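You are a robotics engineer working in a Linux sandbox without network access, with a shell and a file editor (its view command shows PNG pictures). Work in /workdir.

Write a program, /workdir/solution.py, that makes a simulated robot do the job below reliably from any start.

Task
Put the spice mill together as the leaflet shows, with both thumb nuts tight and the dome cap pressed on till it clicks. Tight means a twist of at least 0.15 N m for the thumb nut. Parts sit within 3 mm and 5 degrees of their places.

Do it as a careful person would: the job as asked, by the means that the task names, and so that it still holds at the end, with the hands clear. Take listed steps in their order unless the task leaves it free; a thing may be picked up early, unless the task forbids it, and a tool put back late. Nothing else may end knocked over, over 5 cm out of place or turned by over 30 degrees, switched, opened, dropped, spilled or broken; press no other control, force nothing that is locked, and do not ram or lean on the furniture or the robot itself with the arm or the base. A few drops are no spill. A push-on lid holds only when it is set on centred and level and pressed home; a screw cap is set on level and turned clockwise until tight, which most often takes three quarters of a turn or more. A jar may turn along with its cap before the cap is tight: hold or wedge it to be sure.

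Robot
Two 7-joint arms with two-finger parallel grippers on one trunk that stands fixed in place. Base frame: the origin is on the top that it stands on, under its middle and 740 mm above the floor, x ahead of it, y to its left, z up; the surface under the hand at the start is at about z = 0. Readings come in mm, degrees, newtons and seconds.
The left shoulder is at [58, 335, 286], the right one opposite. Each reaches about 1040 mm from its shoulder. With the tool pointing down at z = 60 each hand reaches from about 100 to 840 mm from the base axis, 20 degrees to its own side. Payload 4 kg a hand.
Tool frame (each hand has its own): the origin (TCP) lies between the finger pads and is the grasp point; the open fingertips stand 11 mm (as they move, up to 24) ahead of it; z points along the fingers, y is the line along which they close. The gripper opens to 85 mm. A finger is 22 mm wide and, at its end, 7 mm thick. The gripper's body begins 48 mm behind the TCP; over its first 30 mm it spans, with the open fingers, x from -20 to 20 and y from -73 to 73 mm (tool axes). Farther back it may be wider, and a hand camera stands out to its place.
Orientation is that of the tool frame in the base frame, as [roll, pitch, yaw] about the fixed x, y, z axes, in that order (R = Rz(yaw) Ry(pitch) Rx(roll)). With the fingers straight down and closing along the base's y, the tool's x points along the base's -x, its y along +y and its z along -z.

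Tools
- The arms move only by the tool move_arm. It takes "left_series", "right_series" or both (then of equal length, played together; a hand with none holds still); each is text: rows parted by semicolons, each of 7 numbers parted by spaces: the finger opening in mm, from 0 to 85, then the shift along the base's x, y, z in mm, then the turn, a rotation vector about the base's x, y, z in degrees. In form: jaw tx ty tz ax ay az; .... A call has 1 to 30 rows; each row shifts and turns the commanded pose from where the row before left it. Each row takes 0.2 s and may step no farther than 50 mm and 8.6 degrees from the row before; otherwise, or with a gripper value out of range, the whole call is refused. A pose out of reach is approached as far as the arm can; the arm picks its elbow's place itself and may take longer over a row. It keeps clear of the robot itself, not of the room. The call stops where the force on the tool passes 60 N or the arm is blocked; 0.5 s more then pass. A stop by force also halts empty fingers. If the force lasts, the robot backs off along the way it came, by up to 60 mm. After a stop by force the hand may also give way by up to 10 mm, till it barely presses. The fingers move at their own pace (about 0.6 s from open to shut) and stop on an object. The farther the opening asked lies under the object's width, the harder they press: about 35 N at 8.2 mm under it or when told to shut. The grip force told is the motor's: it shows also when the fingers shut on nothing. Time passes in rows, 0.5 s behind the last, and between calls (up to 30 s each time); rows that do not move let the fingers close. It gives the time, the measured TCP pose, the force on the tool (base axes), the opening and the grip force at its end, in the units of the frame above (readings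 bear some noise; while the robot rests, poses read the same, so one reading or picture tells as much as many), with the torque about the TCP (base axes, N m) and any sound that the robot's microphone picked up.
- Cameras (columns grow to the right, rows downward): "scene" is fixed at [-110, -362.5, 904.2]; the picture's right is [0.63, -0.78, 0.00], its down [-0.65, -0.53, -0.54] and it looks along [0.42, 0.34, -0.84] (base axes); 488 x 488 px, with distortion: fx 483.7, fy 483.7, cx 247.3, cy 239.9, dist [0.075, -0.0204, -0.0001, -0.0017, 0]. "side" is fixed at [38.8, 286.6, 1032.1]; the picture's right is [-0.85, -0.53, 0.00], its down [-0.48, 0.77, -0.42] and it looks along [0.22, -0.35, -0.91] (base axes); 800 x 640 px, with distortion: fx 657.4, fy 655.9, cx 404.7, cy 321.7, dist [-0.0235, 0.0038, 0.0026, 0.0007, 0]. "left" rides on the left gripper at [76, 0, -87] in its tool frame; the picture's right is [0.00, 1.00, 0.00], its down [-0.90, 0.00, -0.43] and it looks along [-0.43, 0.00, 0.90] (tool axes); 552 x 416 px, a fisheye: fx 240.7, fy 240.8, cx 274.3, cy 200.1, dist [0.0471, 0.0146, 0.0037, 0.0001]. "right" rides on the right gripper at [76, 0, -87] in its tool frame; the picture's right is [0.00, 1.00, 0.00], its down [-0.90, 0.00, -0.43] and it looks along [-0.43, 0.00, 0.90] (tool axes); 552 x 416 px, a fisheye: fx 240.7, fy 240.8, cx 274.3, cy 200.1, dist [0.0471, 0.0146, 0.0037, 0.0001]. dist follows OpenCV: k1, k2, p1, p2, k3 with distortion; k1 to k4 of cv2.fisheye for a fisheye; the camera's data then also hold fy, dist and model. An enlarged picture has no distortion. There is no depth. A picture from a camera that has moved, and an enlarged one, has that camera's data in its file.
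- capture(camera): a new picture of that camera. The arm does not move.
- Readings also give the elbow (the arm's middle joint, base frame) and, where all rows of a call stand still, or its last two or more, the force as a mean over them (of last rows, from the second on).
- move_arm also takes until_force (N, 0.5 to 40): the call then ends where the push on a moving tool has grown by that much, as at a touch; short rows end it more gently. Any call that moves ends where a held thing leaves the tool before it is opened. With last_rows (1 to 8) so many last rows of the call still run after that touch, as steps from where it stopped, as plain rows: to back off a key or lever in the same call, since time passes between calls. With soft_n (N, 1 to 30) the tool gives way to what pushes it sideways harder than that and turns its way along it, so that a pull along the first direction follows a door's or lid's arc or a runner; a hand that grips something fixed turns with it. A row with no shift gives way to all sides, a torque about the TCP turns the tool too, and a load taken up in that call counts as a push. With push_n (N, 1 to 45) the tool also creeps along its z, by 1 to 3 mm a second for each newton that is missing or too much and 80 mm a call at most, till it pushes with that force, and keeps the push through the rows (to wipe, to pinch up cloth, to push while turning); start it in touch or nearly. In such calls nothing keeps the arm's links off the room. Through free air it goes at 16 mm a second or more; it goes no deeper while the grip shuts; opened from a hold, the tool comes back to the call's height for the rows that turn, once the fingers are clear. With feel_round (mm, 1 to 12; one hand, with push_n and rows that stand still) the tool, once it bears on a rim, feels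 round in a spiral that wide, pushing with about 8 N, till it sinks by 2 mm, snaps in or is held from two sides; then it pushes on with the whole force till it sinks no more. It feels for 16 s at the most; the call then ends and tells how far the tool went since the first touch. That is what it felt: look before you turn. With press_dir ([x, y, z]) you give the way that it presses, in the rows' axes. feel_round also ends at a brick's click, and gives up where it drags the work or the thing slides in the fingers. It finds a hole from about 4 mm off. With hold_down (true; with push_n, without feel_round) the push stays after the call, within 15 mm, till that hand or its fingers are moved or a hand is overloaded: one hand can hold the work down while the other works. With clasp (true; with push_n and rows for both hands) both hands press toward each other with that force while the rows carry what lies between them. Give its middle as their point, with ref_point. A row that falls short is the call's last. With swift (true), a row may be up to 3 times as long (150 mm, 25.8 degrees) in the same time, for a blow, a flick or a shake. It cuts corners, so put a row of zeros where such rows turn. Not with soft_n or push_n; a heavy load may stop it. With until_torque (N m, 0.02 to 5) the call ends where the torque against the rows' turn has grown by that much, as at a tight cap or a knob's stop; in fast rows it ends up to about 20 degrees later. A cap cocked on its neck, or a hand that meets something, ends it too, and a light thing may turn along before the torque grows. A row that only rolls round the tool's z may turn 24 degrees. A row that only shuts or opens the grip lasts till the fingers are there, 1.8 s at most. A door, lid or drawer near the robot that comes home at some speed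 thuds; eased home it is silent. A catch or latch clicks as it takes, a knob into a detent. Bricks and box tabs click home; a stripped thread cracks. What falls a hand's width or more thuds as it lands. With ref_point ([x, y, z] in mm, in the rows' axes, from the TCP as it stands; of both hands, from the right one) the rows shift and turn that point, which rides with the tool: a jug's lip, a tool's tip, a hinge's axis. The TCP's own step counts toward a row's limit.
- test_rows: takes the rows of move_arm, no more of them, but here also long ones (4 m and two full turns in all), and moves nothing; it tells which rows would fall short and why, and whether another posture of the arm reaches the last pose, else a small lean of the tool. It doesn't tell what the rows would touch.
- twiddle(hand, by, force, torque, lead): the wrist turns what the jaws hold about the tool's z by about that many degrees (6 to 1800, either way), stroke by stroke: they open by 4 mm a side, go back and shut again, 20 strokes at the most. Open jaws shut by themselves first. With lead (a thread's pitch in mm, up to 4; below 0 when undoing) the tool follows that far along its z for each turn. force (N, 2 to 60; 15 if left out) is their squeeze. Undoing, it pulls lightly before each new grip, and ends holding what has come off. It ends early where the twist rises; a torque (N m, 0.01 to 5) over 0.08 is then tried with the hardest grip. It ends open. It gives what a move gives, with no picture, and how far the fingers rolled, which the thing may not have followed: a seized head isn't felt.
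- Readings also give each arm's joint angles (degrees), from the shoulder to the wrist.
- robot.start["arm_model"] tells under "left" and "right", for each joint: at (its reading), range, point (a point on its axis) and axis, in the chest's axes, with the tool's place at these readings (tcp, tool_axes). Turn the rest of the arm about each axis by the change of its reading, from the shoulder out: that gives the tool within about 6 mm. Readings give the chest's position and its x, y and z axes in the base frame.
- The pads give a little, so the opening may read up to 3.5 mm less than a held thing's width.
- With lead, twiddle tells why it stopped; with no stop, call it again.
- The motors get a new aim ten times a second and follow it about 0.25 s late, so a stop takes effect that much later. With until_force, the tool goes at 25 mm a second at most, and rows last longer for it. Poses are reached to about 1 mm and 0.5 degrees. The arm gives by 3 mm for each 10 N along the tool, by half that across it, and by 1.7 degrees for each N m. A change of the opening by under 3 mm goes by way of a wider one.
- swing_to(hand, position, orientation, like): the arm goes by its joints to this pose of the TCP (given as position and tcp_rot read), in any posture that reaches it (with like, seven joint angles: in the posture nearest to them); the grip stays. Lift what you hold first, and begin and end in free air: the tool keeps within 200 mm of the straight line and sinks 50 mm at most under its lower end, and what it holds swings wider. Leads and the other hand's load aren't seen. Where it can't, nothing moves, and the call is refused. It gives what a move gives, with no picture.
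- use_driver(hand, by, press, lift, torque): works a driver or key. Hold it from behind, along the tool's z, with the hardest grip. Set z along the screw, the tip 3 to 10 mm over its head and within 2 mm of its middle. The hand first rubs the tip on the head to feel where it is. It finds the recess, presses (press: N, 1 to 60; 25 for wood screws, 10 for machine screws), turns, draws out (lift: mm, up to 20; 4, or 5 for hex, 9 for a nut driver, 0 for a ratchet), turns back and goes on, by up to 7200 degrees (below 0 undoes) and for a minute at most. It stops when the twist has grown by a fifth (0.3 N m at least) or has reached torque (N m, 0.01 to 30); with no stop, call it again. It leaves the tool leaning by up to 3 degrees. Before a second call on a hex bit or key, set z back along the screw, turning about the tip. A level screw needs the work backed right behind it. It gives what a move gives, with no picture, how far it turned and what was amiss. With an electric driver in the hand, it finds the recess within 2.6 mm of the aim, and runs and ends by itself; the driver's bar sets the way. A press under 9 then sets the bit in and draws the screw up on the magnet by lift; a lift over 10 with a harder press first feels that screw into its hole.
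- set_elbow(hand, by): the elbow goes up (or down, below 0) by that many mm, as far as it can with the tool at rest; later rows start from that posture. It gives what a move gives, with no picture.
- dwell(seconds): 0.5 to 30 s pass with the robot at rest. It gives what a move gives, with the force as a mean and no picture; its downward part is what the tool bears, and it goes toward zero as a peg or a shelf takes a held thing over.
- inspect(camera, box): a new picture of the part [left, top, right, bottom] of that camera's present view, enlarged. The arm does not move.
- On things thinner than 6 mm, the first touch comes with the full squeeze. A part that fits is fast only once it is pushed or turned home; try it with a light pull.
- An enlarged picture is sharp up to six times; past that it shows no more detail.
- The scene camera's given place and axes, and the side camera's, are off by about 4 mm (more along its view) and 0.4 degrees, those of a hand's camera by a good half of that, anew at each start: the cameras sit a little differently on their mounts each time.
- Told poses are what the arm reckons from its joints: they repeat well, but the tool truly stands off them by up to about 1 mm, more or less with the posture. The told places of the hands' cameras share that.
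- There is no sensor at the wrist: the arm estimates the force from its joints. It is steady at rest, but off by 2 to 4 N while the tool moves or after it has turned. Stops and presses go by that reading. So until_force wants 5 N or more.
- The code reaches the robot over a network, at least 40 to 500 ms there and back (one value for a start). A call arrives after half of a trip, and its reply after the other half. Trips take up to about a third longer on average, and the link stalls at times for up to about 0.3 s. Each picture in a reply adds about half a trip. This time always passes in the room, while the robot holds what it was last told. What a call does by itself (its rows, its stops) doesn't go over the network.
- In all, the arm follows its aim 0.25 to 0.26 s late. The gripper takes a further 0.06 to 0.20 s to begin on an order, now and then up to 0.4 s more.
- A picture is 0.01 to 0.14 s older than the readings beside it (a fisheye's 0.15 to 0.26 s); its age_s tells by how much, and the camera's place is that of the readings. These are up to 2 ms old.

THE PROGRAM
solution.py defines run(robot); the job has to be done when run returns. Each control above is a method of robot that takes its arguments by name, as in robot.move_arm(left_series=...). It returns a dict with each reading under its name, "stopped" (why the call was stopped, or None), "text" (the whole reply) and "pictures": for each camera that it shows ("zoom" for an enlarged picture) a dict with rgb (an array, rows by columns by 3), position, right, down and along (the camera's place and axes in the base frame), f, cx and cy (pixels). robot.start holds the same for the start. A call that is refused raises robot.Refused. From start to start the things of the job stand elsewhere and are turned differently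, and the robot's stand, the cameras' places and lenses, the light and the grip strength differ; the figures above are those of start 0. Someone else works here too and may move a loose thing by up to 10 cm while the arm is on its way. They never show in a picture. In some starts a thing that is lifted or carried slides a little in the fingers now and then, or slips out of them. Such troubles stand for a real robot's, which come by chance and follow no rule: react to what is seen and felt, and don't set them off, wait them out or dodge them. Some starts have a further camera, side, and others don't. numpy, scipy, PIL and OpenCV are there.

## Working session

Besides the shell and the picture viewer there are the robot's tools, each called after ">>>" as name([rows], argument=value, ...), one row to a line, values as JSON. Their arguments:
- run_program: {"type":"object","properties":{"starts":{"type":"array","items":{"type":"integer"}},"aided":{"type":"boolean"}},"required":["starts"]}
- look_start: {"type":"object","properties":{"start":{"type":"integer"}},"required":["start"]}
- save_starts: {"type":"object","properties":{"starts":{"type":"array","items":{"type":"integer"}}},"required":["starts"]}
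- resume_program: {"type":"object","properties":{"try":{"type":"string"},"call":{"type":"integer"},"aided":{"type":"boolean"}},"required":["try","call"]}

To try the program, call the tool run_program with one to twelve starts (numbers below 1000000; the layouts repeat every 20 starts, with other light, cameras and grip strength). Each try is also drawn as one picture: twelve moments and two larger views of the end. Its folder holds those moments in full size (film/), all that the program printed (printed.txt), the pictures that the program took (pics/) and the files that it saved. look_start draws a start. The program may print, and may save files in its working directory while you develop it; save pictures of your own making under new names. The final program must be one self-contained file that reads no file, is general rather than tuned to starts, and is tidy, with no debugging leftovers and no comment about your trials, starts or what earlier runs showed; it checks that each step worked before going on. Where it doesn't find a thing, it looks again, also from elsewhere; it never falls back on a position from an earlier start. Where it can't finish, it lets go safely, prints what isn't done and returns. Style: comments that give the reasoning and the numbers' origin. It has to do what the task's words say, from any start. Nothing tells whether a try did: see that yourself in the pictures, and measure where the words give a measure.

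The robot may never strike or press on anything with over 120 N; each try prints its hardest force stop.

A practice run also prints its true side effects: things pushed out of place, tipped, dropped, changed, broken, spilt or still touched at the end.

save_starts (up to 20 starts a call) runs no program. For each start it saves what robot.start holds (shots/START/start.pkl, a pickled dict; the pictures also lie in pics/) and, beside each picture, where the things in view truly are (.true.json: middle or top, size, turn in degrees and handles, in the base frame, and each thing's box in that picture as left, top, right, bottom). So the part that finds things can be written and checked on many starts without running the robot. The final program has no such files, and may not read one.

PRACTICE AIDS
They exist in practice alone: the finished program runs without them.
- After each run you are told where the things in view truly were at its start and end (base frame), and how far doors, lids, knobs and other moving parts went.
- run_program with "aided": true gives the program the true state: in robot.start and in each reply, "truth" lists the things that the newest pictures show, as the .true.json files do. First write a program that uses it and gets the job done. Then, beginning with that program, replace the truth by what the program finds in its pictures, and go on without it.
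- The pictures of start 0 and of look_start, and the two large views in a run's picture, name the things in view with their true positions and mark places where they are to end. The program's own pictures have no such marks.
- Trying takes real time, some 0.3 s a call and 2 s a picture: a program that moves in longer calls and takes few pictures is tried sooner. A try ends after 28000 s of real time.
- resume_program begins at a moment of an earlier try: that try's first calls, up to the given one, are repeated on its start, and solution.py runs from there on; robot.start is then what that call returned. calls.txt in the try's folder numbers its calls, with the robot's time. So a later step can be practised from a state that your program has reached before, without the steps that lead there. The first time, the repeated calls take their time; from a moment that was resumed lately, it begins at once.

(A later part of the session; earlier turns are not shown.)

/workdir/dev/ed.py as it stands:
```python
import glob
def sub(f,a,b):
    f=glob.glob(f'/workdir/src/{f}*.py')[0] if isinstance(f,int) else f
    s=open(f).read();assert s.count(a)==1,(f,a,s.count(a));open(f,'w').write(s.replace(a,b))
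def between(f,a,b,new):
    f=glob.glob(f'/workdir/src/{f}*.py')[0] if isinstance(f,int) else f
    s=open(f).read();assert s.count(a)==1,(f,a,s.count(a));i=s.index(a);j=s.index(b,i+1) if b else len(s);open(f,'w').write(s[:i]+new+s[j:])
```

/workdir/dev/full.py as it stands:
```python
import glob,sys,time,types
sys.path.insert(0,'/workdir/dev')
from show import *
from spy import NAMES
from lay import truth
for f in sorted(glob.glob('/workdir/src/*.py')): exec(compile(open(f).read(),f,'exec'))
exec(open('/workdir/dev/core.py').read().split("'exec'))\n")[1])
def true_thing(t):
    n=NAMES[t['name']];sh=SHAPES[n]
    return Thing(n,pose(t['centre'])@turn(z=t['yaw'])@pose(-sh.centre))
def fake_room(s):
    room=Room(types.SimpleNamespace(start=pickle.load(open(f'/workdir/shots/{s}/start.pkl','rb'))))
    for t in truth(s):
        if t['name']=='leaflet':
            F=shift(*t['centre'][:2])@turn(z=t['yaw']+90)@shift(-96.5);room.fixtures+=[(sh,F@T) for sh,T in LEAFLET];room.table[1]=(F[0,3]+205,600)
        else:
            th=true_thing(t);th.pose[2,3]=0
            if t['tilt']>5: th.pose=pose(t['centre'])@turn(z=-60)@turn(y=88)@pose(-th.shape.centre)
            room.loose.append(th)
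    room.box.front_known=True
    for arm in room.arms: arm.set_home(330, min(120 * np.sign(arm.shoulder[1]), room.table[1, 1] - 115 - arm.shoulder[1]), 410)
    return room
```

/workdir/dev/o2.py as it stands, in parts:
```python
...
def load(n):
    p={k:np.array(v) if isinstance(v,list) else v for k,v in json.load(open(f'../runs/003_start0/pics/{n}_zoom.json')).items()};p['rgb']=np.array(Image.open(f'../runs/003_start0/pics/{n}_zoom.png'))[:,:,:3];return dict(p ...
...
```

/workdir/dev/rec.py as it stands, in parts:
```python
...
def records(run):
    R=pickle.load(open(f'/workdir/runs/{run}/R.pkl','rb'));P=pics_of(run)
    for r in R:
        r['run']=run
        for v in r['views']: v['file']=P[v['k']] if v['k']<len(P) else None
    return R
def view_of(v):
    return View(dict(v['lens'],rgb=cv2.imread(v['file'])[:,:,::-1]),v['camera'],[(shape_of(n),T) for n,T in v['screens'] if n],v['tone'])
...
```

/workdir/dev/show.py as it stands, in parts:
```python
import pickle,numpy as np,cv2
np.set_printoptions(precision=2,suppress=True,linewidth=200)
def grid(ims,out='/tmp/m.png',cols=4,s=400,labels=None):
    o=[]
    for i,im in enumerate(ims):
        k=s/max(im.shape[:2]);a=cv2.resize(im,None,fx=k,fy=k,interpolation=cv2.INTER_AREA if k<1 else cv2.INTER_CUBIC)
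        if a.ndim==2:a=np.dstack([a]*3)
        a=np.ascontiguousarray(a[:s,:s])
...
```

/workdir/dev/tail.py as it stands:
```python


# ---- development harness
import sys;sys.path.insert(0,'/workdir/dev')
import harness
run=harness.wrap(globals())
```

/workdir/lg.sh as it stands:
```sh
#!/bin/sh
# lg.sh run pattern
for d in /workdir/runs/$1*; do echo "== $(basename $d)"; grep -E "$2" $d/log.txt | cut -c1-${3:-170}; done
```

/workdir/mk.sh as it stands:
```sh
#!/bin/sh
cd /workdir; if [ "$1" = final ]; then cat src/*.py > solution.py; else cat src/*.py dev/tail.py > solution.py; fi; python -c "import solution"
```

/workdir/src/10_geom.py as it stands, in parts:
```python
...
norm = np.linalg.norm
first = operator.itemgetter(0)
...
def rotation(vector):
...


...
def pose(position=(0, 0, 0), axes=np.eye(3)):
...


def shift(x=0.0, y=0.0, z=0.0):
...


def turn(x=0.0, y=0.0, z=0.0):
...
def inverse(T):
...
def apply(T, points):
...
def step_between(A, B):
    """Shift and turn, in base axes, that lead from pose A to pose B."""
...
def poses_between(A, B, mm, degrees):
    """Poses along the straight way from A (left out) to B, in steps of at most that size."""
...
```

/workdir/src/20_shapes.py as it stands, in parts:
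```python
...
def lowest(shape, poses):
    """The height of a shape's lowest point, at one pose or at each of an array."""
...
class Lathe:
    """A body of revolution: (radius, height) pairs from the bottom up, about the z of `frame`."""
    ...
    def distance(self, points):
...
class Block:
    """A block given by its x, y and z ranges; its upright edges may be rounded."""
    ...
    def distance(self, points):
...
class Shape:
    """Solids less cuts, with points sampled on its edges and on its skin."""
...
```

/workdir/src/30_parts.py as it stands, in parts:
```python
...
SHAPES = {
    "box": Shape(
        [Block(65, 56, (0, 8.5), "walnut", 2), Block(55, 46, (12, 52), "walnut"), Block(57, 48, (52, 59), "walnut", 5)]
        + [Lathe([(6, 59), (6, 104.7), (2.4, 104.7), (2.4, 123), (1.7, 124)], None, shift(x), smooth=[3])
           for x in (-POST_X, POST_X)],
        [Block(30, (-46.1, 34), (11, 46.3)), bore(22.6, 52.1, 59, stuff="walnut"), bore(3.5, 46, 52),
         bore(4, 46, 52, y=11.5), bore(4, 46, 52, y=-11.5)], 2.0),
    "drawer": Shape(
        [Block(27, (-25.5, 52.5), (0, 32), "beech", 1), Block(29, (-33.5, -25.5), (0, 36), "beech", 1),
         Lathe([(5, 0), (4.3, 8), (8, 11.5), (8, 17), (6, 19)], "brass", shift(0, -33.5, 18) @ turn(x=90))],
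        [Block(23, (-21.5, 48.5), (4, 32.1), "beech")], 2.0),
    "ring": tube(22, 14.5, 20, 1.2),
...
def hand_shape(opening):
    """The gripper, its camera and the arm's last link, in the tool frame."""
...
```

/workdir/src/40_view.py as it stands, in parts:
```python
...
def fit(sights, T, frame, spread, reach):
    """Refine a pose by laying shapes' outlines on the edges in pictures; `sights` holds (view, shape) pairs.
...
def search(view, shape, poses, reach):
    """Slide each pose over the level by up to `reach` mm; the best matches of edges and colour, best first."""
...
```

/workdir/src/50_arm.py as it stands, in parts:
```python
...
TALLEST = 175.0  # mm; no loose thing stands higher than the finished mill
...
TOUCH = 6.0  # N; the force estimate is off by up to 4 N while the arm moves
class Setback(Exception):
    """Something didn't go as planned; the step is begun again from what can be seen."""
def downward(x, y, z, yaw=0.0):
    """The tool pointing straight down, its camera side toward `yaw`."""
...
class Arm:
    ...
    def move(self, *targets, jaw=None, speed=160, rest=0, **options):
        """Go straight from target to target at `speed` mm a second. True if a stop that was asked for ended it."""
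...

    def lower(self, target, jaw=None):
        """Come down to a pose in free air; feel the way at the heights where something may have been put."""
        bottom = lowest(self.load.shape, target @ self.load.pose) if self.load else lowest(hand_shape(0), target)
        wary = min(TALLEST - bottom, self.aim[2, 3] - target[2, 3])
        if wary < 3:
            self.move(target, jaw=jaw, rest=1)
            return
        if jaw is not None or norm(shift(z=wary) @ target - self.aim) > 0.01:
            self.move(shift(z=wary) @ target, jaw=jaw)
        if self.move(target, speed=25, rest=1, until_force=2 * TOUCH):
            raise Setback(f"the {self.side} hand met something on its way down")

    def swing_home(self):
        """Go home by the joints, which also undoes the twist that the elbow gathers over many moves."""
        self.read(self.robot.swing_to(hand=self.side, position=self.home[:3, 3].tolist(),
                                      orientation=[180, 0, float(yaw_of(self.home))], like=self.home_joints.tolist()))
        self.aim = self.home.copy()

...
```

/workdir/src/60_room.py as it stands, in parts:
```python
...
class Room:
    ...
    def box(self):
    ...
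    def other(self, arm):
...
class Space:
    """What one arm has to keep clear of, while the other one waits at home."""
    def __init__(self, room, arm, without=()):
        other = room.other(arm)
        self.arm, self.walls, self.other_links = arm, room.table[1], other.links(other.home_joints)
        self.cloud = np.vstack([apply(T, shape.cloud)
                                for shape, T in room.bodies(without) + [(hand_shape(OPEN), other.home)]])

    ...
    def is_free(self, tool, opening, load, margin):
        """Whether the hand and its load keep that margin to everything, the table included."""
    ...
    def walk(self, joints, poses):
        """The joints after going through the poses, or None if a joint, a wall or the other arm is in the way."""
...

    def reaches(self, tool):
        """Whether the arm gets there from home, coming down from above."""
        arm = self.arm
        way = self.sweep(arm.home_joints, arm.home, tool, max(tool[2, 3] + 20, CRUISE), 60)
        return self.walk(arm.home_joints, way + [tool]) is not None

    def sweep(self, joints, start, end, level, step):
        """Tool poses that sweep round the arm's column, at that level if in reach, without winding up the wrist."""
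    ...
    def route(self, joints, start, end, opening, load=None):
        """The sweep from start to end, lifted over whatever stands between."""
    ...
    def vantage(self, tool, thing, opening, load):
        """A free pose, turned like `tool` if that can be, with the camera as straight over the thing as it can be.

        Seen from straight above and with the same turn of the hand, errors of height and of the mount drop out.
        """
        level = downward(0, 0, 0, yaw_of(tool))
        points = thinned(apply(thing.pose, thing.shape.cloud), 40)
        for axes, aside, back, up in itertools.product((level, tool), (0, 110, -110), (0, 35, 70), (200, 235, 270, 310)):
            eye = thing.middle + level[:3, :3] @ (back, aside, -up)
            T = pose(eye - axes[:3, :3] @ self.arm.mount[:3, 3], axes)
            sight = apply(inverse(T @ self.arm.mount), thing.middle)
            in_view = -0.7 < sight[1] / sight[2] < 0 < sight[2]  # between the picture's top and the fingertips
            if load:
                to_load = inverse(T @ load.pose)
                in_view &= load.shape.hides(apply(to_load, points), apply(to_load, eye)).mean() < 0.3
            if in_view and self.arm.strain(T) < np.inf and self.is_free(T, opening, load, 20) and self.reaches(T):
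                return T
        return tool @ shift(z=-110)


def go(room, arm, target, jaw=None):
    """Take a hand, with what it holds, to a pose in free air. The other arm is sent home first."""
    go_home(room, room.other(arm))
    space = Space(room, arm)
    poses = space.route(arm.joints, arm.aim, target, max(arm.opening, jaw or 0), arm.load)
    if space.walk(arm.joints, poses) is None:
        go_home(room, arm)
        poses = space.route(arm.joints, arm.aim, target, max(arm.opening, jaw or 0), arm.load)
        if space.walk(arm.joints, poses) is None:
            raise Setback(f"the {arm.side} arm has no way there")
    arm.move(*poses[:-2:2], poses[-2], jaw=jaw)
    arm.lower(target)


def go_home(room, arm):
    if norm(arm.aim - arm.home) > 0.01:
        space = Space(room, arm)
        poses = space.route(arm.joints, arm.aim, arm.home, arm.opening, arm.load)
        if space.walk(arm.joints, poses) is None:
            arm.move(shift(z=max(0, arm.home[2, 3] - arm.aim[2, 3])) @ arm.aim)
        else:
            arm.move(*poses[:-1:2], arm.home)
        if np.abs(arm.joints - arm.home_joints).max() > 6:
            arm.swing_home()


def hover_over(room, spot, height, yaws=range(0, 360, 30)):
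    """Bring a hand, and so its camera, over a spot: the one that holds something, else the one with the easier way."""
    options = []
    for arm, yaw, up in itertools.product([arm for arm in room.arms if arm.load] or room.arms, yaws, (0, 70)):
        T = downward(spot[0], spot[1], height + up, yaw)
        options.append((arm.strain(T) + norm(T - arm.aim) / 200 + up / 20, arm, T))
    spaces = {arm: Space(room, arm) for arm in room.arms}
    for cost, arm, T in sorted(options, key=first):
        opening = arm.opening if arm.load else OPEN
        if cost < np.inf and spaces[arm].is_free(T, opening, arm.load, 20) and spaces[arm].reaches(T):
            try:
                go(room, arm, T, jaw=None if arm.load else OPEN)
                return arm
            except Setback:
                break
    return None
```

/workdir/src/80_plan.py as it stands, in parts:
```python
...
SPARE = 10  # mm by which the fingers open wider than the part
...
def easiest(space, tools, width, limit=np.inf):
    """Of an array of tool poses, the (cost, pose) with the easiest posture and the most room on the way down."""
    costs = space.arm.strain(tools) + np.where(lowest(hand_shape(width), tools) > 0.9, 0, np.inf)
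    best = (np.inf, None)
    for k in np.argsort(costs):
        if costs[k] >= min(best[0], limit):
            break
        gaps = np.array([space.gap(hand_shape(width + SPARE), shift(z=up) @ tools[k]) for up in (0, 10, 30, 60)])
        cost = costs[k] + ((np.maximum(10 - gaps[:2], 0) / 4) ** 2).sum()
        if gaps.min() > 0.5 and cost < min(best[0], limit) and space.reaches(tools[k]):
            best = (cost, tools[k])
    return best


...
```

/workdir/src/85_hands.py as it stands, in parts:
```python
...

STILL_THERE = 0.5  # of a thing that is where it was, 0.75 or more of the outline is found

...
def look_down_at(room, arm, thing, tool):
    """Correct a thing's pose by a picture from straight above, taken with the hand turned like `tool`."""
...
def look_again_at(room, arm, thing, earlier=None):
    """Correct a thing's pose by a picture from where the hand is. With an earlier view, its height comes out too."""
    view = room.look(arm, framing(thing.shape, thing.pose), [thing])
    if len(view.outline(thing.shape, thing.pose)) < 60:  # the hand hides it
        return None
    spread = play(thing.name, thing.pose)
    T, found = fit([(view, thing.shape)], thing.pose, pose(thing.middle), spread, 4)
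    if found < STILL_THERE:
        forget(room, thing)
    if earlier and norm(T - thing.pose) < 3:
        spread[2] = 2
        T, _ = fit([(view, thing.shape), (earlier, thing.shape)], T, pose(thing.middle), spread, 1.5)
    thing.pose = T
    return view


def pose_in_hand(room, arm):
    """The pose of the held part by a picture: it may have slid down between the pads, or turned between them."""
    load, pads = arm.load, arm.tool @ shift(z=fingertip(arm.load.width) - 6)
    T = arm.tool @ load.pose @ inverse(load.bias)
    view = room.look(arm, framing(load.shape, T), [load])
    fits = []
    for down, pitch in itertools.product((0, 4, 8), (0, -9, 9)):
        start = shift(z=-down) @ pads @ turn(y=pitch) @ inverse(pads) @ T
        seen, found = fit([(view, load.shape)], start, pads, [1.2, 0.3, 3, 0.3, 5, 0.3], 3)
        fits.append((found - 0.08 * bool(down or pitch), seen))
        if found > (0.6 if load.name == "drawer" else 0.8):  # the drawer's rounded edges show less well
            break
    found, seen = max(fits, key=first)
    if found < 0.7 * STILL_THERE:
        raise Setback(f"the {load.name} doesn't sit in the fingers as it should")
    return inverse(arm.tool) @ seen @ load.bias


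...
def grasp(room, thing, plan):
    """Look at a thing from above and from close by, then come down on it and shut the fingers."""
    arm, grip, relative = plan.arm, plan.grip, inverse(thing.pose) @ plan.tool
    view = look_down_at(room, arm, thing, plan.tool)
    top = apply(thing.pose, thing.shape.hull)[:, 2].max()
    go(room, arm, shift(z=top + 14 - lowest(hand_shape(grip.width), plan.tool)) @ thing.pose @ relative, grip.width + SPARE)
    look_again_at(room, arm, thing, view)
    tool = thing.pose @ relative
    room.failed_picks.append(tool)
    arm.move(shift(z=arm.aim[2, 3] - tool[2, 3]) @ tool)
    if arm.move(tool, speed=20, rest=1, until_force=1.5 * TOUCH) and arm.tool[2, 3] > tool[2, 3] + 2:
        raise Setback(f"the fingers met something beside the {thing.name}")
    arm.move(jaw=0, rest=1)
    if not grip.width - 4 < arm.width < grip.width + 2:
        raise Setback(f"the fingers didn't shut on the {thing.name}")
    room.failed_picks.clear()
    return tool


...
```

View /tmp/m.png

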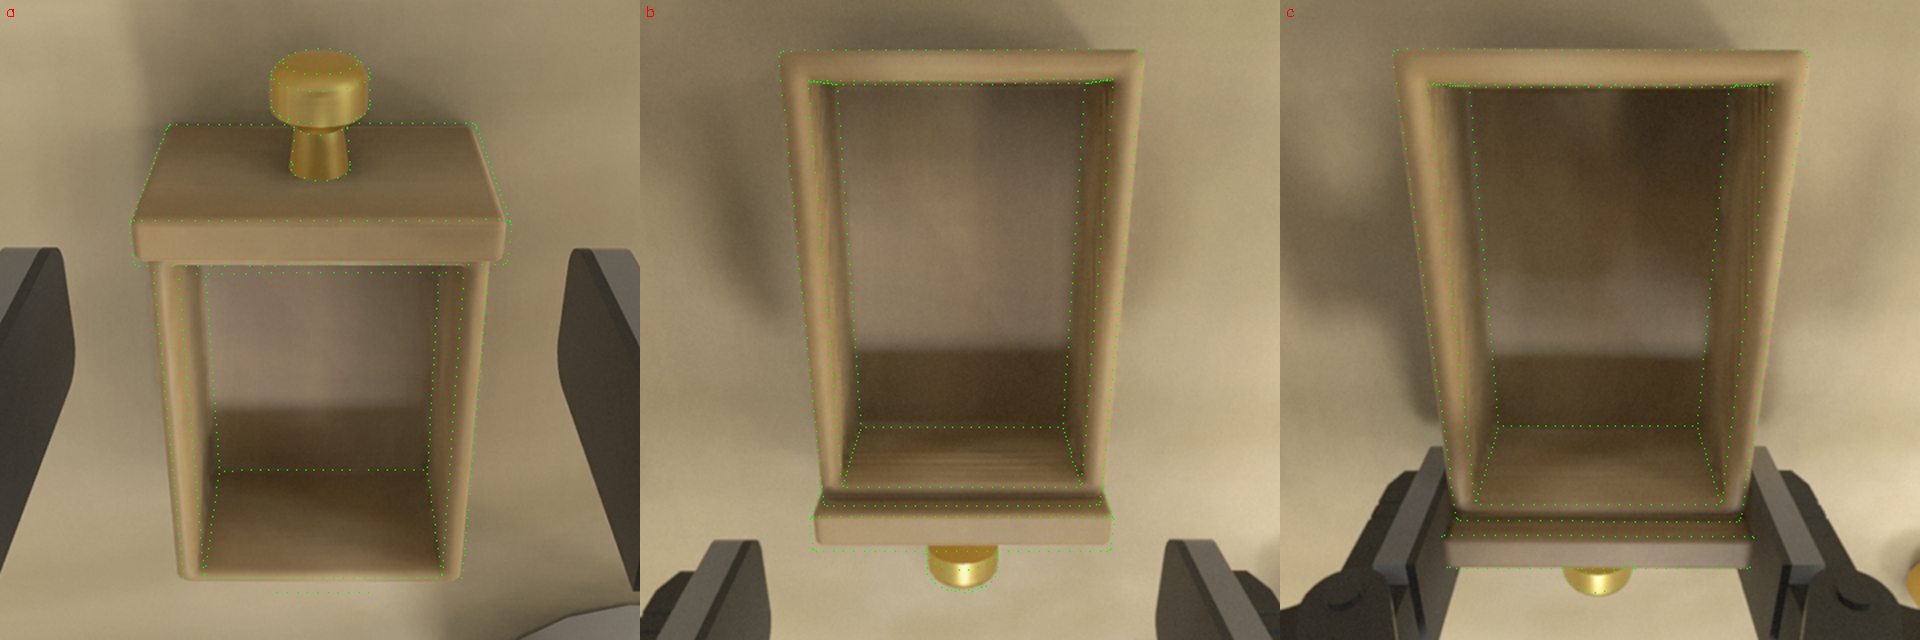

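```bash
cd /workdir/dev && cat > /tmp/v.py <<'EOF'
import sys;sys.path.insert(0,'/workdir/dev')
from rec import *
R=[r for run in('019_start0','019_start7','018_start7','018_start18','017_start18') for r in records(run) if r['name']=='drawer' and r['f']=='fit' and r['who']!='check_seated' and (len(r['views'])==2 or 'hand' in r['who'])]
R0=[r for r in records('019_start0') if r['name']=='drawer' and r['f']!='id'];R0[1]['views']+=R0[0]['views'];R0[1]['spread'][2]=2;R.append(R0[1])
for r in R: r['V']=[view_of(v) for v in r['views']]
def mk(h,ph,fl,pw=29,pt=33.5):
    return Shape([Block(27, (-25.5, 52.5), (0, h), "beech", 1), Block(pw, (-pt, -25.5), (0, ph), "beech", 1),
         Lathe([(5, 0), (3.8, 7.5), (8, 11), (8, 17), (6, 19)], "brass", shift(0, -33.5, 18) @ turn(x=90),smooth=[4])],
        [Block(23, (-21.5, 48.5), (fl, h+.1), "beech")], 2.0)
for p in [(32,36,4),(31,35.5,4),(30.5,35.4,4),(30,35.4,4),(30.5,35.4,3.5),(30.5,35.4,4.5),(30.5,35,4)]:
    sh=mk(*p);o=[]
    for r in R:
        T,f=fit([(v,sh) for v in r['V']],r['T'],r['frame'],r['spread'],3)
        t=[x for x in r['truth'] if 'drawer' in x['name']][0]
        o.append((f,apply(T,SHAPES['drawer'].centre)[2]-t['centre'][2],np.degrees(T[2,1])))
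    o=np.array(o);print(p,o.mean(0).round(2),o.std(0).round(2),o[:,0].min().round(2))
    if p==(30.5,35.4,4): print(o.T.round(1),[[x for x in r['truth'] if 'drawer' in x['name']][0]['tilt'] for r in R])
EOF
python /tmp/v.py; grep -B12 "out of reach" /workdir/runs/019_start7/log.txt | grep -E " l " | tail -1; grep -E "^[0-9]+ (mo|sw) l" /workdir/runs/019_start7/log.txt | tail -2
```

```text
(32, 36, 4) [ 0.52 -2.46  1.27] [0.15 4.42 5.29] 0.22
(31, 35.5, 4) [ 0.54 -2.06  1.2 ] [0.16 4.57 5.18] 0.22
(30.5, 35.4, 4) [ 0.54 -2.03  0.92] [0.16 4.76 5.37] 0.22
[[  0.6   0.6   0.7   0.7   0.6   0.6   0.6   0.6   0.6   0.4   0.4   0.3   0.4   0.2   0.6   0.6   0.6   0.6   0.6   0.4   0.4   0.3   0.3   0.2   0.6   0.6   0.6   0.6   0.6   0.4   0.4   0.3
    0.4   0.2   0.8   0.7   0.7   0.7   0.7   0.7   0.7   0.6   0.6   0.6   0.5   0.6   0.6   0.5   0.6   0.6]
 [ -0.3  -0.6  -1.2  -0.6   0.5   2.7   2.7   0.9   0.9   2.   -7.8  -7.7   1.6 -12.8  -0.    0.5   0.6   0.1   0.3   1.9  -8.2  -7.7  -0.9 -14.    0.1   0.3   0.4   0.1   0.1   1.6  -8.   -7.7
    1.  -14.2   0.    1.3   1.1   0.2   0.3   1.2   1.5  -3.    3.   -2.9  -7.6   2.9  -6.4 -14.7  -4.   -1.3]
 [  0.    1.1   0.9   0.7   0.    2.4   2.5   1.5   1.6  10.7 -10.5   0.6  10.6  -6.    0.    1.7   1.9   1.4   1.7  11.1  -9.7   1.7   9.9  -6.    0.    1.5   1.6   1.3   1.4  10.8  -9.6   1.6
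   10.6  -7.1   0.    1.9   0.    0.    0.    2.4   0.3  -5.9   6.9   1.6  -9.6   6.6   0.5  -7.9   7.2  -0. ]] [0, 0, 0, 1, 0, 0, 0, 0, 0, 0, 0, 0, 0, 0, 0, 0, 0, 0, 0, 0, 0, 0, 0, 0, 0, 0, 0, 0, 0, 0, 0, 0, 0, 0, 0, 0, 2, 0, 0, 0, 2, 2, 2, 2, 2, 2, 2, 2, 2, 0]
(30, 35.4, 4) [ 0.53 -1.84  1.08] [0.16 4.83 5.37] 0.22
(30.5, 35.4, 3.5) [ 0.53 -1.99  0.97] [0.16 4.76 5.36] 0.22
(30.5, 35.4, 4.5) [ 0.54 -2.05  0.95] [0.16 4.74 5.33] 0.22
(30.5, 35, 4) [ 0.54 -2.07  0.86] [0.17 4.64 5.59] 0.22
117 mo l  t212 389.1,450.3,409.9 179.8,0,19.8 F-0.5,0,-2.5 Mz-0.05 w0/28  | q -18,5,2,82,0,93,1
116 mo l  t211 401.7,431,393.2 179.8,0.1,15.5 F-0.1,-0.9,-1.2 Mz-0.04 w0/29  | q -16,6,0,84,0,90,1
117 mo l  t212 389.1,450.3,409.9 179.8,0,19.8 F-0.5,0,-2.5 Mz-0.05 w0/28  | q -18,5,2,82,0,93,1
```

```bash
cd /workdir && cat > /tmp/e.py <<'EOF'
import sys;sys.path.insert(0,'/workdir/dev')
from ed import *
sub(30,'''    "drawer": Shape(
        [Block(27, (-25.5, 52.5), (0, 32), "beech", 1), Block(29, (-33.5, -25.5), (0, 36), "beech", 1),
         Lathe([(5, 0), (4.3, 8), (8, 11.5), (8, 17), (6, 19)], "brass", shift(0, -33.5, 18) @ turn(x=90))],
        [Block(23, (-21.5, 48.5), (4, 32.1), "beech")], 2.0),''','''    "drawer": Shape(  # its walls are 32 mm high but rounded, so their outline shows lower
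        [Block(27, (-25.5, 52.5), (0, 30.6), "beech", 1), Block(29, (-33.5, -25.5), (0, 35.4), "beech", 1),
         Lathe([(5, 0), (3.8, 7.5), (8, 11), (8, 17), (6, 19)], "brass", shift(0, -33.5, 18) @ turn(x=90), [4])],
        [Block(23, (-21.5, 48.5), (4, 30.7), "beech")], 2.0),''')
sub(85,"STILL_THERE = 0.5  # of a thing that is where it was, 0.75 or more of the outline is found",
"# Of a thing that is where it was, 0.75 or more of the outline is found; of the pale drawer, 0.5.\nSTILL_THERE = 0.3")
sub(85,"    if found < STILL_THERE:\n        forget","    if found < (0.55 if thing is room.box else STILL_THERE):  # half of a box that slid along still matches\n        forget")
sub(85,"0.7 * STILL_THERE","STILL_THERE")
sub(85,"    room.failed_picks.append(tool)\n","")
sub(85,"    view = look_down_at(room, arm, thing, plan.tool)\n","    room.failed_picks.append(plan.tool)\n    view = look_down_at(room, arm, thing, plan.tool)\n")
EOF
python /tmp/e.py; ./mk.sh; cat > /tmp/x1.py <<'EOF'
import re
def probe(arm,target,out,z,lead,op,dist=200):
    space=Space(room,arm);space.cloud=np.vstack([apply(T,s.cloud) for s,T in room.fixtures[:3]])
    d=rotation(out*Z)@X;p=np.r_[target,z]+dist*d;T=downward(*p,out+180+lead)
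    way=space.sweep(arm.joints,arm.aim,T,330,150)+[T]
    way+=[pose(-d*k)@T for k in np.linspace(0,dist-30,14)[1:]]
    rows=[np.r_[op,np.concatenate(step_between(a,b))] for a,b in zip([arm.aim]+way,way)]
    r=robot._r.test_rows(**{arm.side+'_series':"; ".join(" ".join(f"{v:.2f}" for v in row) for row in rows)})
    m=re.search(r'row (\d+)[^;]*?: ([^;]*); short by ([\d.]+)',r['text'])
    if not m: log('X',arm.side,target,out,z,lead,r['text'][:200]);return
    k=int(m[1]);U=pose(d*float(m[3]))@way[k-1]
    log('X',arm.side,target,out,'z',z,'lead',lead,'row',k-len(way)+13,m[2][-22:],'dist %.0f gap %.0f'%(norm(U[:2,3]-target),hand_shape(op).distance(apply(inverse(U),space.cloud)).min()))
L,Rr=room.arms
go_home(room,L);go_home(room,Rr)
for lead,op in((-90,54),(0,30)):
    for z in(25,100,160,220,280,340,400): probe(Rr,L.shoulder[:2],-60,z,lead,op)
for z in(25,220): probe(Rr,L.shoulder[:2],-20,z,-90,54)
for arm in(Rr,):
  for out in(0,-60,-100):
    for z,lead in((25,90),(25,180),(200,90)): probe(arm,np.zeros(2),out,z,lead,54,230)
EOF
echo "019_start7 67 /tmp/x1.py" > dev/resume.txt
```

```text
(no output)
```

>>> resume_program(try="019_start7", call=67, aided=true)

```text
start 7: the program ran to its end; ended at 120 s after 27 calls; force stops 0; side effects: none; picture: runs/020_start7/film.png
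truly, at the start (base frame, mm): wooden mill box middle [297.0, 27.0, 62.0], turned 8.0 degrees; little mill drawer middle [291.0, -133.0, 18.0], turned -88.0 degrees; grinding ring middle [117.0, 224.0, 10.0], turned -24.0 degrees; grinding spindle middle [242.0, 134.0, 54.0], turned 151.0 degrees; brass hopper middle [265.0, 252.0, 22.0], turned 76.0 degrees; bearing bridge middle [534.0, 270.0, 5.0], turned -156.0 degrees; steel collar middle [408.0, -71.0, 11.0], turned 77.0 degrees; mill crank middle [451.0, -146.0, 19.0], turned -121.0 degrees; thumb nut middle [431.0, -424.0, 7.0], turned 111.0 degrees; thumb nut middle [317.0, -235.0, 7.0], turned 154.0 degrees; dome cap middle [224.0, -229.0, 9.0], turned 95.0 degrees; spindle holder middle [390.0, 150.0, 8.0], turned -90.0 degrees; leaflet middle [608.0, -24.0, 133.0], turned -87.0 degrees
truly, at the end (base frame, mm): wooden mill box middle [297.0, 27.0, 62.0], turned 8.0 degrees; little mill drawer middle [291.0, -133.0, 18.0], turned -88.0 degrees; grinding ring middle [117.0, 224.0, 10.0], turned -24.0 degrees; grinding spindle middle [242.0, 134.0, 54.0], turned 151.0 degrees; brass hopper middle [265.0, 252.0, 22.0], turned 76.0 degrees; bearing bridge middle [534.0, 270.0, 5.0], turned -156.0 degrees; steel collar middle [408.0, -71.0, 11.0], turned 77.0 degrees; mill crank middle [451.0, -146.0, 19.0], turned -121.0 degrees; thumb nut middle [431.0, -424.0, 7.0], turned 111.0 degrees; thumb nut middle [317.0, -235.0, 7.0], turned 154.0 degrees; dome cap middle [224.0, -229.0, 9.0], turned 95.0 degrees
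```

```bash
cd /workdir && ./lg.sh 020 "^X|CRASH|Error" 250
```

```text
== 020_start7
X right [ 59.77 329.92] -60 z 25 lead -90 row 6  meet the robot's body dist 129 gap 17
X right [ 59.77 329.92] -60 z 100 lead -90 row 6  meet the robot's body dist 129 gap 17
X right [ 59.77 329.92] -60 z 160 lead -90 row 6 uld meet the other arm dist 131 gap 19
X right [ 59.77 329.92] -60 z 220 lead -90 row 5 uld meet the other arm dist 139 gap 27
X right [ 59.77 329.92] -60 z 280 lead -90 row 6 uld meet the other arm dist 137 gap 25
X right [ 59.77 329.92] -60 z 340 lead -90 row 8 uld meet the other arm dist 104 gap 16
X right [ 59.77 329.92] -60 z 400 lead -90 row 7 uld meet the other arm dist 114 gap 50
X right [ 59.77 329.92] -60 z 25 lead 0 row 4  meet the robot's body dist 151 gap 3
X right [ 59.77 329.92] -60 z 100 lead 0 row 4  meet the robot's body dist 153 gap 5
X right [ 59.77 329.92] -60 z 160 lead 0 row 4 uld meet the other arm dist 162 gap 14
X right [ 59.77 329.92] -60 z 220 lead 0 row 4 uld meet the other arm dist 157 gap 9
X right [ 59.77 329.92] -60 z 280 lead 0 row 8 uld meet the other arm dist 101 gap 28
X right [ 59.77 329.92] -60 z 340 lead 0 row 6 uld meet the other arm dist 129 gap 58
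X right [ 59.77 329.92] -60 z 400 lead 0 row 5 uld meet the other arm dist 139 gap 81
X right [ 59.77 329.92] -20 z 25 lead -90 row 6  meet the robot's body dist 133 gap 21
X right [ 59.77 329.92] -20 z 220 lead -90 row 6 uld meet the other arm dist 136 gap 24
X right [0. 0.] 0 z 25 lead 90 row 8  meet the robot's body dist 111 gap -15
X right [0. 0.] 0 z 25 lead 180 row 11  meet the robot's body dist 71 gap -24
X right [0. 0.] 0 z 200 lead 90 row 12  meet the robot's body dist 58 gap 6
X right [0. 0.] -60 z 25 lead 90 row 0 (1 is at the shoulder) dist 376 gap -5
X right [0. 0.] -60 z 25 lead 180 row 0 (1 is at the shoulder) dist 370 gap 12
X right [0. 0.] -60 z 200 lead 90 row 12  meet the robot's body dist 63 gap -0
X right [0. 0.] -100 z 25 lead 90 row 0 (1 is at the shoulder) dist 368 gap 27
X right [0. 0.] -100 z 25 lead 180 row 0 (1 is at the shoulder) dist 369 gap 15
X right [0. 0.] -100 z 200 lead 90 row 11  meet the robot's body dist 77 gap -3
```

```bash
cd /workdir && cat > /tmp/e.py <<'EOF'
import sys;sys.path.insert(0,'/workdir/dev')
from ed import *
sub(60,'''    def reaches(self, tool):
        """Whether the arm gets there from home, coming down from above."""
        arm = self.arm
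''','''    def reaches(self, tool, opening):
        """Whether the arm gets there from home, coming down from above."""
        arm = self.arm
        if cdist(apply(tool, hand_shape(opening).hull)[:, :2], self.columns).min() < 70:
            return False  # the robot keeps its hands some 20 mm off the arms' columns
''')
sub(60,"        self.cloud = np.vstack([apply(T, shape.cloud)\n","        self.columns = [arm.shoulder[:2], other.shoulder[:2]]\n        self.cloud = np.vstack([apply(T, shape.cloud)\n")
sub(60,"and self.reaches(T):","and self.reaches(T, opening):")
sub(60,"spaces[arm].reaches(T):","spaces[arm].reaches(T, opening):")
sub(80,"space.reaches(tools[k])","space.reaches(tools[k], width + SPARE)")
between(60,"def go(room, arm","def go_home",'''def go(room, arm, target, jaw=None):
    """Take a hand, with what it holds, to a pose in free air. The other arm is sent home first."""
    go_home(room, room.other(arm))
    space, opening = Space(room, arm), max(arm.opening, jaw or 0)
    straight = poses_between(arm.aim, target, 10, 5)
    if (len(straight) < 18 and space.walk(arm.joints, [target]) is not None
            and all(space.is_free(T, jaw or arm.opening, arm.load, 6) for T in straight[:-1])):
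        arm.creep(target, jaw)
        return
    poses = space.route(arm.joints, arm.aim, target, opening, arm.load)
    if space.walk(arm.joints, poses) is None:
        go_home(room, arm)
        poses = space.route(arm.joints, arm.aim, target, opening, arm.load)
        if space.walk(arm.joints, poses) is None:
            raise Setback(f"the {arm.side} arm has no way there")
    bottom = lowest(arm.load.shape, target @ arm.load.pose) if arm.load else lowest(hand_shape(0), target)
    wary = np.clip(TALLEST - bottom, 0, max(poses[-2][2, 3] - target[2, 3], 0))
    arm.move(*poses[:-2:2], poses[-2], shift(z=wary) @ target, jaw=jaw, rest=int(wary == 0))
    if wary:
        arm.creep(target)


''')
between(50,"    def lower(self","    def swing_home",'''    def creep(self, target, jaw=None):
        """Go to a pose in free air, feeling the way in case something has been put there."""
        if self.move(target, jaw=jaw, speed=40, rest=1, until_force=2 * TOUCH):
            raise Setback(f"the {self.side} hand met something on its way")

''')
sub('/workdir/dev/full.py',"room.box.front_known=True","room.front_known=True")
EOF
python /tmp/e.py; ./mk.sh; cd dev; cat p1.py; timeout 550 python p1.py 0 1 2 3 5 7 8 11 12 13 14 15 17 18 | cut -c1-220
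```

```text
from full import *
for s in map(int,sys.argv[1:]):
    room=fake_room(s);t0=time.time();out=[]
    box,dr=room.box,room.known('drawer')
    if not drawer_can_enter([Space(room,a,[box,dr]) for a in room.arms],box.pose,1):
        T=next(box_moves(room));m,sp=step_between(box.pose,T)
        p=plan_pick(room,box,lambda space,grip:easiest(space,T[None]@grip.tool,grip.width)[0] if tilt_of(grip.tool)>179 else np.inf)
        out.append(f'BOX {norm(m):.0f}mm {sp[2]:.0f}deg {p and round(p.cost)}');box.pose=T
    for name,x in [('drawer',0),('ring',0),('spindle',0),('hopper',0),('bridge',0),('nut',-42),('nut',42),('collar',0),('crank',0),('cap',0)]:
        seats=DRAWER_READY[None] if name=='drawer' else alike(name,seat_of(name,x))
        th=room.known(name)
        p=plan_pick(room,th,lambda space,grip:easiest(space,room.box.pose@seats@grip.tool,grip.width)[0] if grip.for_fitting else np.inf)
        if p: out.append(f'{name[:3]} {p.arm.side[0]}{p.cost:.0f}')
        else:
            p=plan_pick(room,th,lambda space,grip:landing(name,grip.tool,grip.width)[0])
            out.append(f'{name[:3]} STAGE {p and (p.arm.side[0],round(p.cost),round(180-tilt_of(p.tool)))}')
        room.loose.remove(th);room.fitted.append(Thing(name,DRAWER_SEAT if name=='drawer' else seat_of(name,x)))
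    print(s,' '.join(out),'%.0fs'%(time.time()-t0))
0 dra l4 rin r3 spi l1 hop r2 bri STAGE ('l', 12, 20) nut l0 nut l0 col l1 cra l5 cap l2 4s
1 BOX 15mm 8deg 1 dra l5 rin l3 spi r1 hop l2 bri l5 nut l0 nut l4 col l1 cra l5 cap l1 3s
2 dra l3 rin l3 spi l0 hop STAGE ('r', 2, 10) bri l5 nut STAGE ('l', 7, 10) nut l0 col l1 cra r4 cap STAGE ('l', 5, 10) 4s
3 dra r3 rin STAGE ('l', 4, 10) spi r0 hop STAGE ('r', 2, 10) bri l6 nut l1 nut l1 col r1 cra l3 cap r1 3s
5 dra r1 rin r3 spi l1 hop STAGE ('r', 2, 10) bri l7 nut r1 nut l0 col r1 cra r3 cap l2 1s
7 dra r2 rin r4 spi r0 hop r2 bri l5 nut r0 nut l0 col r1 cra r4 cap l2 1s
8 dra STAGE ('l', 4, 0) rin r3 spi l0 hop r3 bri l5 nut r0 nut l0 col l1 cra r5 cap r3 2s
11 dra l1 rin STAGE ('r', 6, 20) spi l0 hop STAGE ('l', 2, 10) bri l5 nut r0 nut r0 col r1 cra l5 cap l1 2s
12 dra l2 rin STAGE ('r', 2, 10) spi r0 hop l2 bri r6 nut STAGE ('l', 3, 10) nut r0 col l1 cra STAGE ('l', 2, 0) cap l3 2s
13 dra l4 rin l3 spi r0 hop r4 bri l5 nut l0 nut STAGE ('l', 11, 20) col l1 cra r5 cap l2 3s
14 dra l1 rin l3 spi r0 hop r3 bri l5 nut l0 nut l0 col l1 cra r3 cap l1 2s
15 dra r3 rin l4 spi l0 hop l2 bri r5 nut l1 nut STAGE ('l', 2, 10) col l1 cra l5 cap l3 2s
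17 dra l4 rin r2 spi r0 hop r2 bri STAGE ('r', 5, 0) nut STAGE ('r', 2, 10) nut l0 col l1 cra l7 cap r2 2s
18 dra l2 rin r4 spi l0 hop r2 bri l5 nut l0 nut l0 col l3 cra r2 cap l1 1s
```

>>> run_program(starts=[7,0], aided=true)

```text
start 7: the program ran to its end; ended at 328 s after 178 calls; force stops 0; side effects: mill drawer is still touched; picture: runs/021_start7/film.png
truly, at the start (base frame, mm): wooden mill box middle [297.0, 27.0, 62.0], turned 8.0 degrees; little mill drawer middle [291.0, -133.0, 18.0], turned -88.0 degrees; grinding ring middle [117.0, 224.0, 10.0], turned -24.0 degrees; grinding spindle middle [242.0, 134.0, 54.0], turned 151.0 degrees; brass hopper middle [265.0, 252.0, 22.0], turned 76.0 degrees; bearing bridge middle [534.0, 270.0, 5.0], turned -156.0 degrees; steel collar middle [408.0, -71.0, 11.0], turned 77.0 degrees; mill crank middle [451.0, -146.0, 19.0], turned -121.0 degrees; thumb nut middle [431.0, -424.0, 7.0], turned 111.0 degrees; thumb nut middle [317.0, -235.0, 7.0], turned 154.0 degrees; dome cap middle [224.0, -229.0, 9.0], turned 95.0 degrees; spindle holder middle [390.0, 150.0, 8.0], turned -90.0 degrees; leaflet middle [608.0, -24.0, 133.0], turned -87.0 degrees
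truly, at the end (base frame, mm): wooden mill box middle [299.0, 18.0, 62.0], turned 8.0 degrees; little mill drawer middle [412.0, -458.0, 377.0], turned -110.0 degrees; grinding ring middle [117.0, 224.0, 10.0], turned -24.0 degrees; grinding spindle middle [242.0, 134.0, 54.0], turned 151.0 degrees; brass hopper middle [265.0, 252.0, 22.0], turned 76.0 degrees; bearing bridge middle [534.0, 270.0, 5.0], turned -156.0 degrees; steel collar middle [408.0, -71.0, 11.0], turned 77.0 degrees; mill crank middle [451.0, -146.0, 19.0], turned -121.0 degrees; thumb nut middle [431.0, -424.0, 7.0], turned 111.0 degrees; thumb nut middle [317.0, -235.0, 7.0], turned 154.0 degrees; dome cap middle [224.0, -229.0, 9.0], turned 95.0 degrees
Trying to put the drawer in: the box isn't where it was.
Trying to put the drawer in: the box is nowhere to be seen.
Trying to put the drawer in: the box is nowhere to be seen.
Not done: put the drawer in, push the drawer home, fit the grinding ring, fit the spindle, fit the hopper, fit the bridge, put the first thumb nut on, tighten the first thumb nut, put the second thumb nut on, tighten the second thumb nut, fit the collar, fit the crank, put the dome cap on, press the dome cap home

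start 0: the program ran to its end; ended at 409 s after 196 calls; force stops 0; side effects: mill bridge is still touched; picture: runs/021_start0/film.png
truly, at the start (base frame, mm): wooden mill box middle [262.0, 78.0, 62.0], turned 2.0 degrees; little mill drawer middle [218.0, -286.0, 18.0], turned 75.0 degrees; grinding ring middle [407.0, 9.0, 10.0], turned -85.0 degrees; grinding spindle middle [347.0, 276.0, 54.0], turned 31.0 degrees; brass hopper middle [237.0, 269.0, 22.0], turned 103.0 degrees; bearing bridge middle [269.0, 397.0, 5.0], turned 127.0 degrees; steel collar middle [309.0, -108.0, 11.0], turned 176.0 degrees; mill crank middle [3.0, -130.0, 19.0], turned -142.0 degrees; thumb nut middle [196.0, -145.0, 7.0], turned -150.0 degrees; thumb nut middle [348.0, -186.0, 7.0], turned -176.0 degrees; dome cap middle [345.0, -242.0, 9.0], turned -140.0 degrees; leaflet middle [579.0, 40.0, 133.0], turned -90.0 degrees; spindle holder middle [340.0, 200.0, 8.0], turned -90.0 degrees
truly, at the end (base frame, mm): wooden mill box middle [262.0, 79.0, 62.0], turned 3.0 degrees; little mill drawer middle [263.0, 60.0, 30.0], turned 3.0 degrees; grinding ring middle [262.0, 80.0, 62.0], turned -102.0 degrees; grinding spindle middle [262.0, 79.0, 100.0], turned -7.0 degrees; brass hopper middle [262.0, 80.0, 82.0], turned 71.0 degrees; bearing bridge middle [202.0, 268.0, 326.0], turned 150.0 degrees; steel collar middle [309.0, -108.0, 11.0], turned 176.0 degrees; mill crank middle [3.0, -130.0, 19.0], turned -142.0 degrees; thumb nut middle [196.0, -145.0, 7.0], turned -150.0 degrees; thumb nut middle [348.0, -186.0, 7.0], turned -176.0 degrees; dome cap middle [345.0, -242.0, 9.0], turned -140.0 degrees; spindle holder middle [340.0, 200.0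, 8.0], turned -90.0 degrees
Trying to fit the bridge: the right arm didn't get there: out of reach.
Trying to fit the bridge: the right arm didn't get there: out of reach.
Trying to fit the bridge: the right arm didn't get there: out of reach.
Not done: fit the bridge, put the first thumb nut on, tighten the first thumb nut, put the second thumb nut on, tighten the second thumb nut, fit the collar, fit the crank, put the dome cap on, press the dome cap home
```

```bash
cd /workdir && sed -n '/pose_in_hand/,/nowhere/p' runs/021_start7/log.txt | grep -v inspect | cut -c1-170 | head -44; sed -n '/STEP fit the bridge/,$p' runs/021_start0/log.txt | grep -v inspect | cut -c1-330 | head -22
```

```text
  FIT pose_in_hand drawer 1 0.55 [-0.59  0.13  0.42] [ 0.1  0.3 -0.1] err[-0.4 -0.5 -1.5] yaw-88 tilt0
  FIT pose_in_hand drawer 1 0.39 [-0.47 -0.03  0.83] [-0.   3.2  0. ] err[-0.7 -0.4 -5.2] yaw-88 tilt0
  FIT pose_in_hand drawer 1 0.47 [-0.25  0.04 -0.24] [ 0.  -3.9 -0.1] err[ 0.1 -0.4  1.7] yaw-88 tilt0
  FIT pose_in_hand drawer 1 0.45 [-0.58  0.08 -2.2 ] [ 0.   0.5 -0.1] err[-0.3 -0.5 -2.8] yaw-88 tilt0
  FIT pose_in_hand drawer 1 0.36 [-0.19  0.15 -1.94] [-0.   1.6  0. ] err[-0.5 -0.6 -7.3] yaw-88 tilt0
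  FIT pose_in_hand drawer 1 0.50 [ 0.05 -0.18 -3.24] [ 0.  -3.9 -0.3] err[ 0.1 -0.1  0.8] yaw-88 tilt0
  FIT pose_in_hand drawer 1 0.44 [-0.19  0.18 -1.44] [ 0.  -0.1 -0. ] err[-0.  -0.6 -7.9] yaw-88 tilt0
  FIT pose_in_hand drawer 1 0.31 [ 0.36 -0.02  1.8 ] [ 0.   0.9 -0.1] err[  0.   -0.4 -15.4] yaw-88 tilt0
  FIT pose_in_hand drawer 1 0.46 [ 0.61  0.01 -0.35] [-0.  -2.8 -0.1] err[ 0.5 -0.4 -5.5] yaw-88 tilt0
147 mo r  t254 260.6,-135.6,68.2 179.9,-0.1,1.1 F1.5,0,-1.9 Mz-0.1 w58/35  | q 39,24,-6,136,7,21,-51
148 mo r  t259 417,-33.2,177.9 179.9,0,98.5 F1.6,0.9,-3.2 Mz0.2 w58/35  | q 17,33,-36,94,22,60,40
  REC look_down_at box 0.87 [-0.75  1.06 -0.  ] err[ 0.3  0.6 -0. ] yaw8 tilt0
  FIT pose_in_hand drawer 1 0.64 [-0.07  0.17  0.37] [ 0.1  0.6 -0.2] err[ 0.7  0.8 -1.4] yaw9 tilt0
151 mo r  t262 316.4,-114.2,116.5 179.7,0.5,98.3 F2.6,0.1,0 Mz0.16 w58/35  | q 14,25,-35,122,23,39,34
152 mo r until_force=12.0 t265 316.5,-113.9,56.5 179.8,0.5,98.4 F-3.1,-1.3,-1.3 Mz0.15 w58/35  | q 21,33,-27,126,32,28,26
  FIT look_again_at box 1 0.74 [-0.12  0.1  -0.  ] [ 0.  0. -0.] err[ 0.2  0.7 -0. ] yaw8 tilt0
  FIT look_again_at box 2 0.83 [-0.01 -0.02 -0.24] [0. 0. 0.] err[ 0.1  0.7 -0.2] yaw8 tilt0
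  FIT pose_in_hand drawer 1 0.62 [-0.11  0.11  0.05] [ 0.1  0.3 -0. ] err[ 0.4  0.8 -2. ] yaw9 tilt1
155 mo r  t267 314.8,-105.8,46.2 179.9,0.9,98.4 F-2.4,-1.9,-1.6 Mz0.14 w58/35  | q 24,34,-25,125,33,28,24
156 mo r until_force=12.0 t269 313.6,-96.2,45.9 179.9,1.1,98.5 F0.7,-3.3,-0.2 Mz0.03 w58/34  | q 25,35,-25,124,33,28,23
  FIT look_again_at box 1 0.94 [-0.72  1.4  -0.  ] [ 0.  -0.  -0.7] err[-0.6  1.1 -0.2] yaw8 tilt0
158 mo r until_force=12.0 t274 306.4,-37.5,46.3 179.9,1.2,98.1 F1.8,-2.4,-0.3 Mz-0.19 w58/35  | q 32,38,-25,117,30,33,18
  FIT look_again_at box 1 0.44 [-0.56  2.36  0.  ] [ 0.  -0.  -1.1] err[-0.1 -2.5 -0.2] yaw7 tilt0
PRINT Trying to put the drawer in: the box isn't where it was.
> recover
160 mo r  t278 305.8,-36.6,219.9 179.9,0.9,98.2 F1,1.5,-0.8 Mz-0.37 w58/34  | q 22,20,-38,104,15,61,33
161 mo r until_force=12.0 t285 297,28.2,339.9 -180,-0.2,60 F0,-0.3,1.4 Mz0.16 w58/34  | q 35,19,-31,80,10,83,-6
  REC follow_box box 0.10 [0. 0. 0.] err[-22.1  13.6  -0.2] yaw8 tilt0
  REC follow_box box 0.10 [0. 0. 0.] err[-22.1  21.   -0.2] yaw8 tilt0
  REC follow_box box 0.10 [0. 0. 0.] err[-22.1  13.6  -0.2] yaw8 tilt0
  REC follow_box box 0.10 [0. 0. 0.] err[-7.4 21.  -0.2] yaw8 tilt0
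  REC follow_box box 0.10 [0. 0. 0.] err[22.1 13.6 -0.2] yaw8 tilt0
  REC follow_box box 0.10 [0. 0. 0.] err[-36.9  -1.1  -0.2] yaw8 tilt0
163 mo r until_force=12.0 t290 308.9,-61.4,340.2 -180,-0.2,60 F-2,0.3,-0.8 Mz-0.01 w58/35  | q 23,9,-29,91,5,80,8
  REC follow_box box 0.10 [0. 0. 0.] err[  22.1 -111.5   -0.2] yaw8 tilt0
  REC follow_box box 0.10 [0. 0. 0.] err[ 36.8 -67.4  -0.2] yaw8 tilt0
  REC follow_box box 0.10 [0. 0. 0.] err[  22.1 -111.5   -0.2] yaw8 tilt0
  REC follow_box box 0.10 [0. 0. 0.] err[  22.1 -111.5   -0.2] yaw8 tilt0
  REC follow_box box 0.10 [ 0.61 -5.73 -0.  ] err[ 0.6  0.5 -0.2] yaw8 tilt0
  REC follow_box box 0.10 [0. 0. 0.] err[ 44.1 -60.   -0.2] yaw8 tilt0
165 mo r until_force=12.0 t296 385.4,40.2,339.8 180,0,60 F2.9,-1.7,0.8 Mz0.04 w58/34  | q 32,28,-30,67,14,88,1
  REC follow_box box 0.10 [0. 0. 0.] err[125.1  -1.1  -0.2] yaw8 tilt0
  REC follow_box box 0.10 [0. 0. 0.] err[110.4  21.   -0.2] yaw8 tilt0
  REC follow_box box 0.10 [0. 0. 0.] err[125.1   6.3  -0.2] yaw8 tilt0
STEP fit the bridge call 163 cpu 32 t329
  PLAN bridge [268.48 396.73   4.6 ] None 0.5s
  PLAN bridge [268.48 396.73   4.6 ] ('left', np.float64(12.2), 'tilt', 20, 'grip', np.int64(6)) 0.1s
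164 mo r  t337 389.7,-450.4,409.6 179.9,0,-20.2 F0.6,1.4,0.2 Mz-0.03 w68/0  | q -2,5,20,83,-2,93,2
165 mo l  t341 224.6,455.6,199.2 179.8,0.2,-52.4 F-0.4,-0.3,0.1 Mz-0.02 w85.2/0  | q -22,-6,14,134,2,52,87
166 mo l until_force=12.0 t344 224.6,455.6,150.9 179.9,0.2,-52.4 F0.3,-0.5,0.2 Mz0.18 w85.2/0  | q -23,1,15,140,0,39,90
  REC look_down_at bridge 1.10 [ 0.29 -0.02 -0.  ] err[-0.2 -0.3 -0.4] yaw127 tilt0
168 mo l until_force=12.0 t350 270.9,392.9,50.1 179.8,19.9,-52.5 F0.3,0.7,-0.8 Mz0.06 w27.5/0  | q 15,31,14,138,18,26,33
  FIT look_again_at bridge 1 0.96 [-0.29  0.03 -0.  ] [-0. -0.  0.] err[-0.5 -0.3 -0.4] yaw127 tilt0
  FIT look_again_at bridge 2 0.95 [ 0.15 -0.03 -0.21] [-0. -0. -0.] err[-0.4 -0.3 -0.6] yaw127 tilt0
170 mo l  t351 270.9,392.9,50.3 179.8,19.9,-52.5 F0,-0.2,-1.2 Mz0.01 w27.5/0  | q 15,31,14,138,18,26,33
171 mo l until_force=9.0 t353 271.5,393.2,28.1 179.8,19.9,-52.5 F0.2,0.5,1 Mz0.02 w27.5/0  | q 15,35,15,139,19,21,32
172 mo l  t355 271.6,393.2,28.2 179.8,19.9,-52.5 F0.1,-0.4,1.6 Mz0 w18/35  | q 15,35,15,139,19,21,32
173 mo l  t356 271.4,393.1,63.1 179.8,19.8,-52.4 F0.1,0.8,-1.3 Mz-0.11 w18/34  | q 14,28,14,138,18,29,34
> set_down
174 mo l until_force=12.0 t363 204.7,265.8,40 179.6,20.1,-30 F1.9,-1.3,0.3 Mz0.1 w18/34  | q 30,32,6,141,-4,28,9
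175 mo l until_force=6.0 t365 205.1,265.9,28.4 179.6,20.1,-30 F-1.8,0.6,0.9 Mz-0.09 w18/35  | q 30,34,6,141,-4,25,9
176 mo l  t366 204.7,266,28.8 -180,19.9,-29.9 F-2,-1,0.5 Mz-0.2 w28.5/0  | q 30,34,6,141,-4,25,9
177 mo l  t368 204.8,266,109 -180,19.9,-29.9 F-1.5,0.5,-1.4 Mz-0.07 w28.5/0  | q 32,18,8,137,-1,45,6
> survey bridge
178 mo l  t371 200.2,268.6,319.8 179.9,0.1,-29.9 F-0.9,1,-1.4 Mz-0.05 w85.2/0  | q 33,-22,6,121,2,82,2
179 capture {'camera': 'left'}
```

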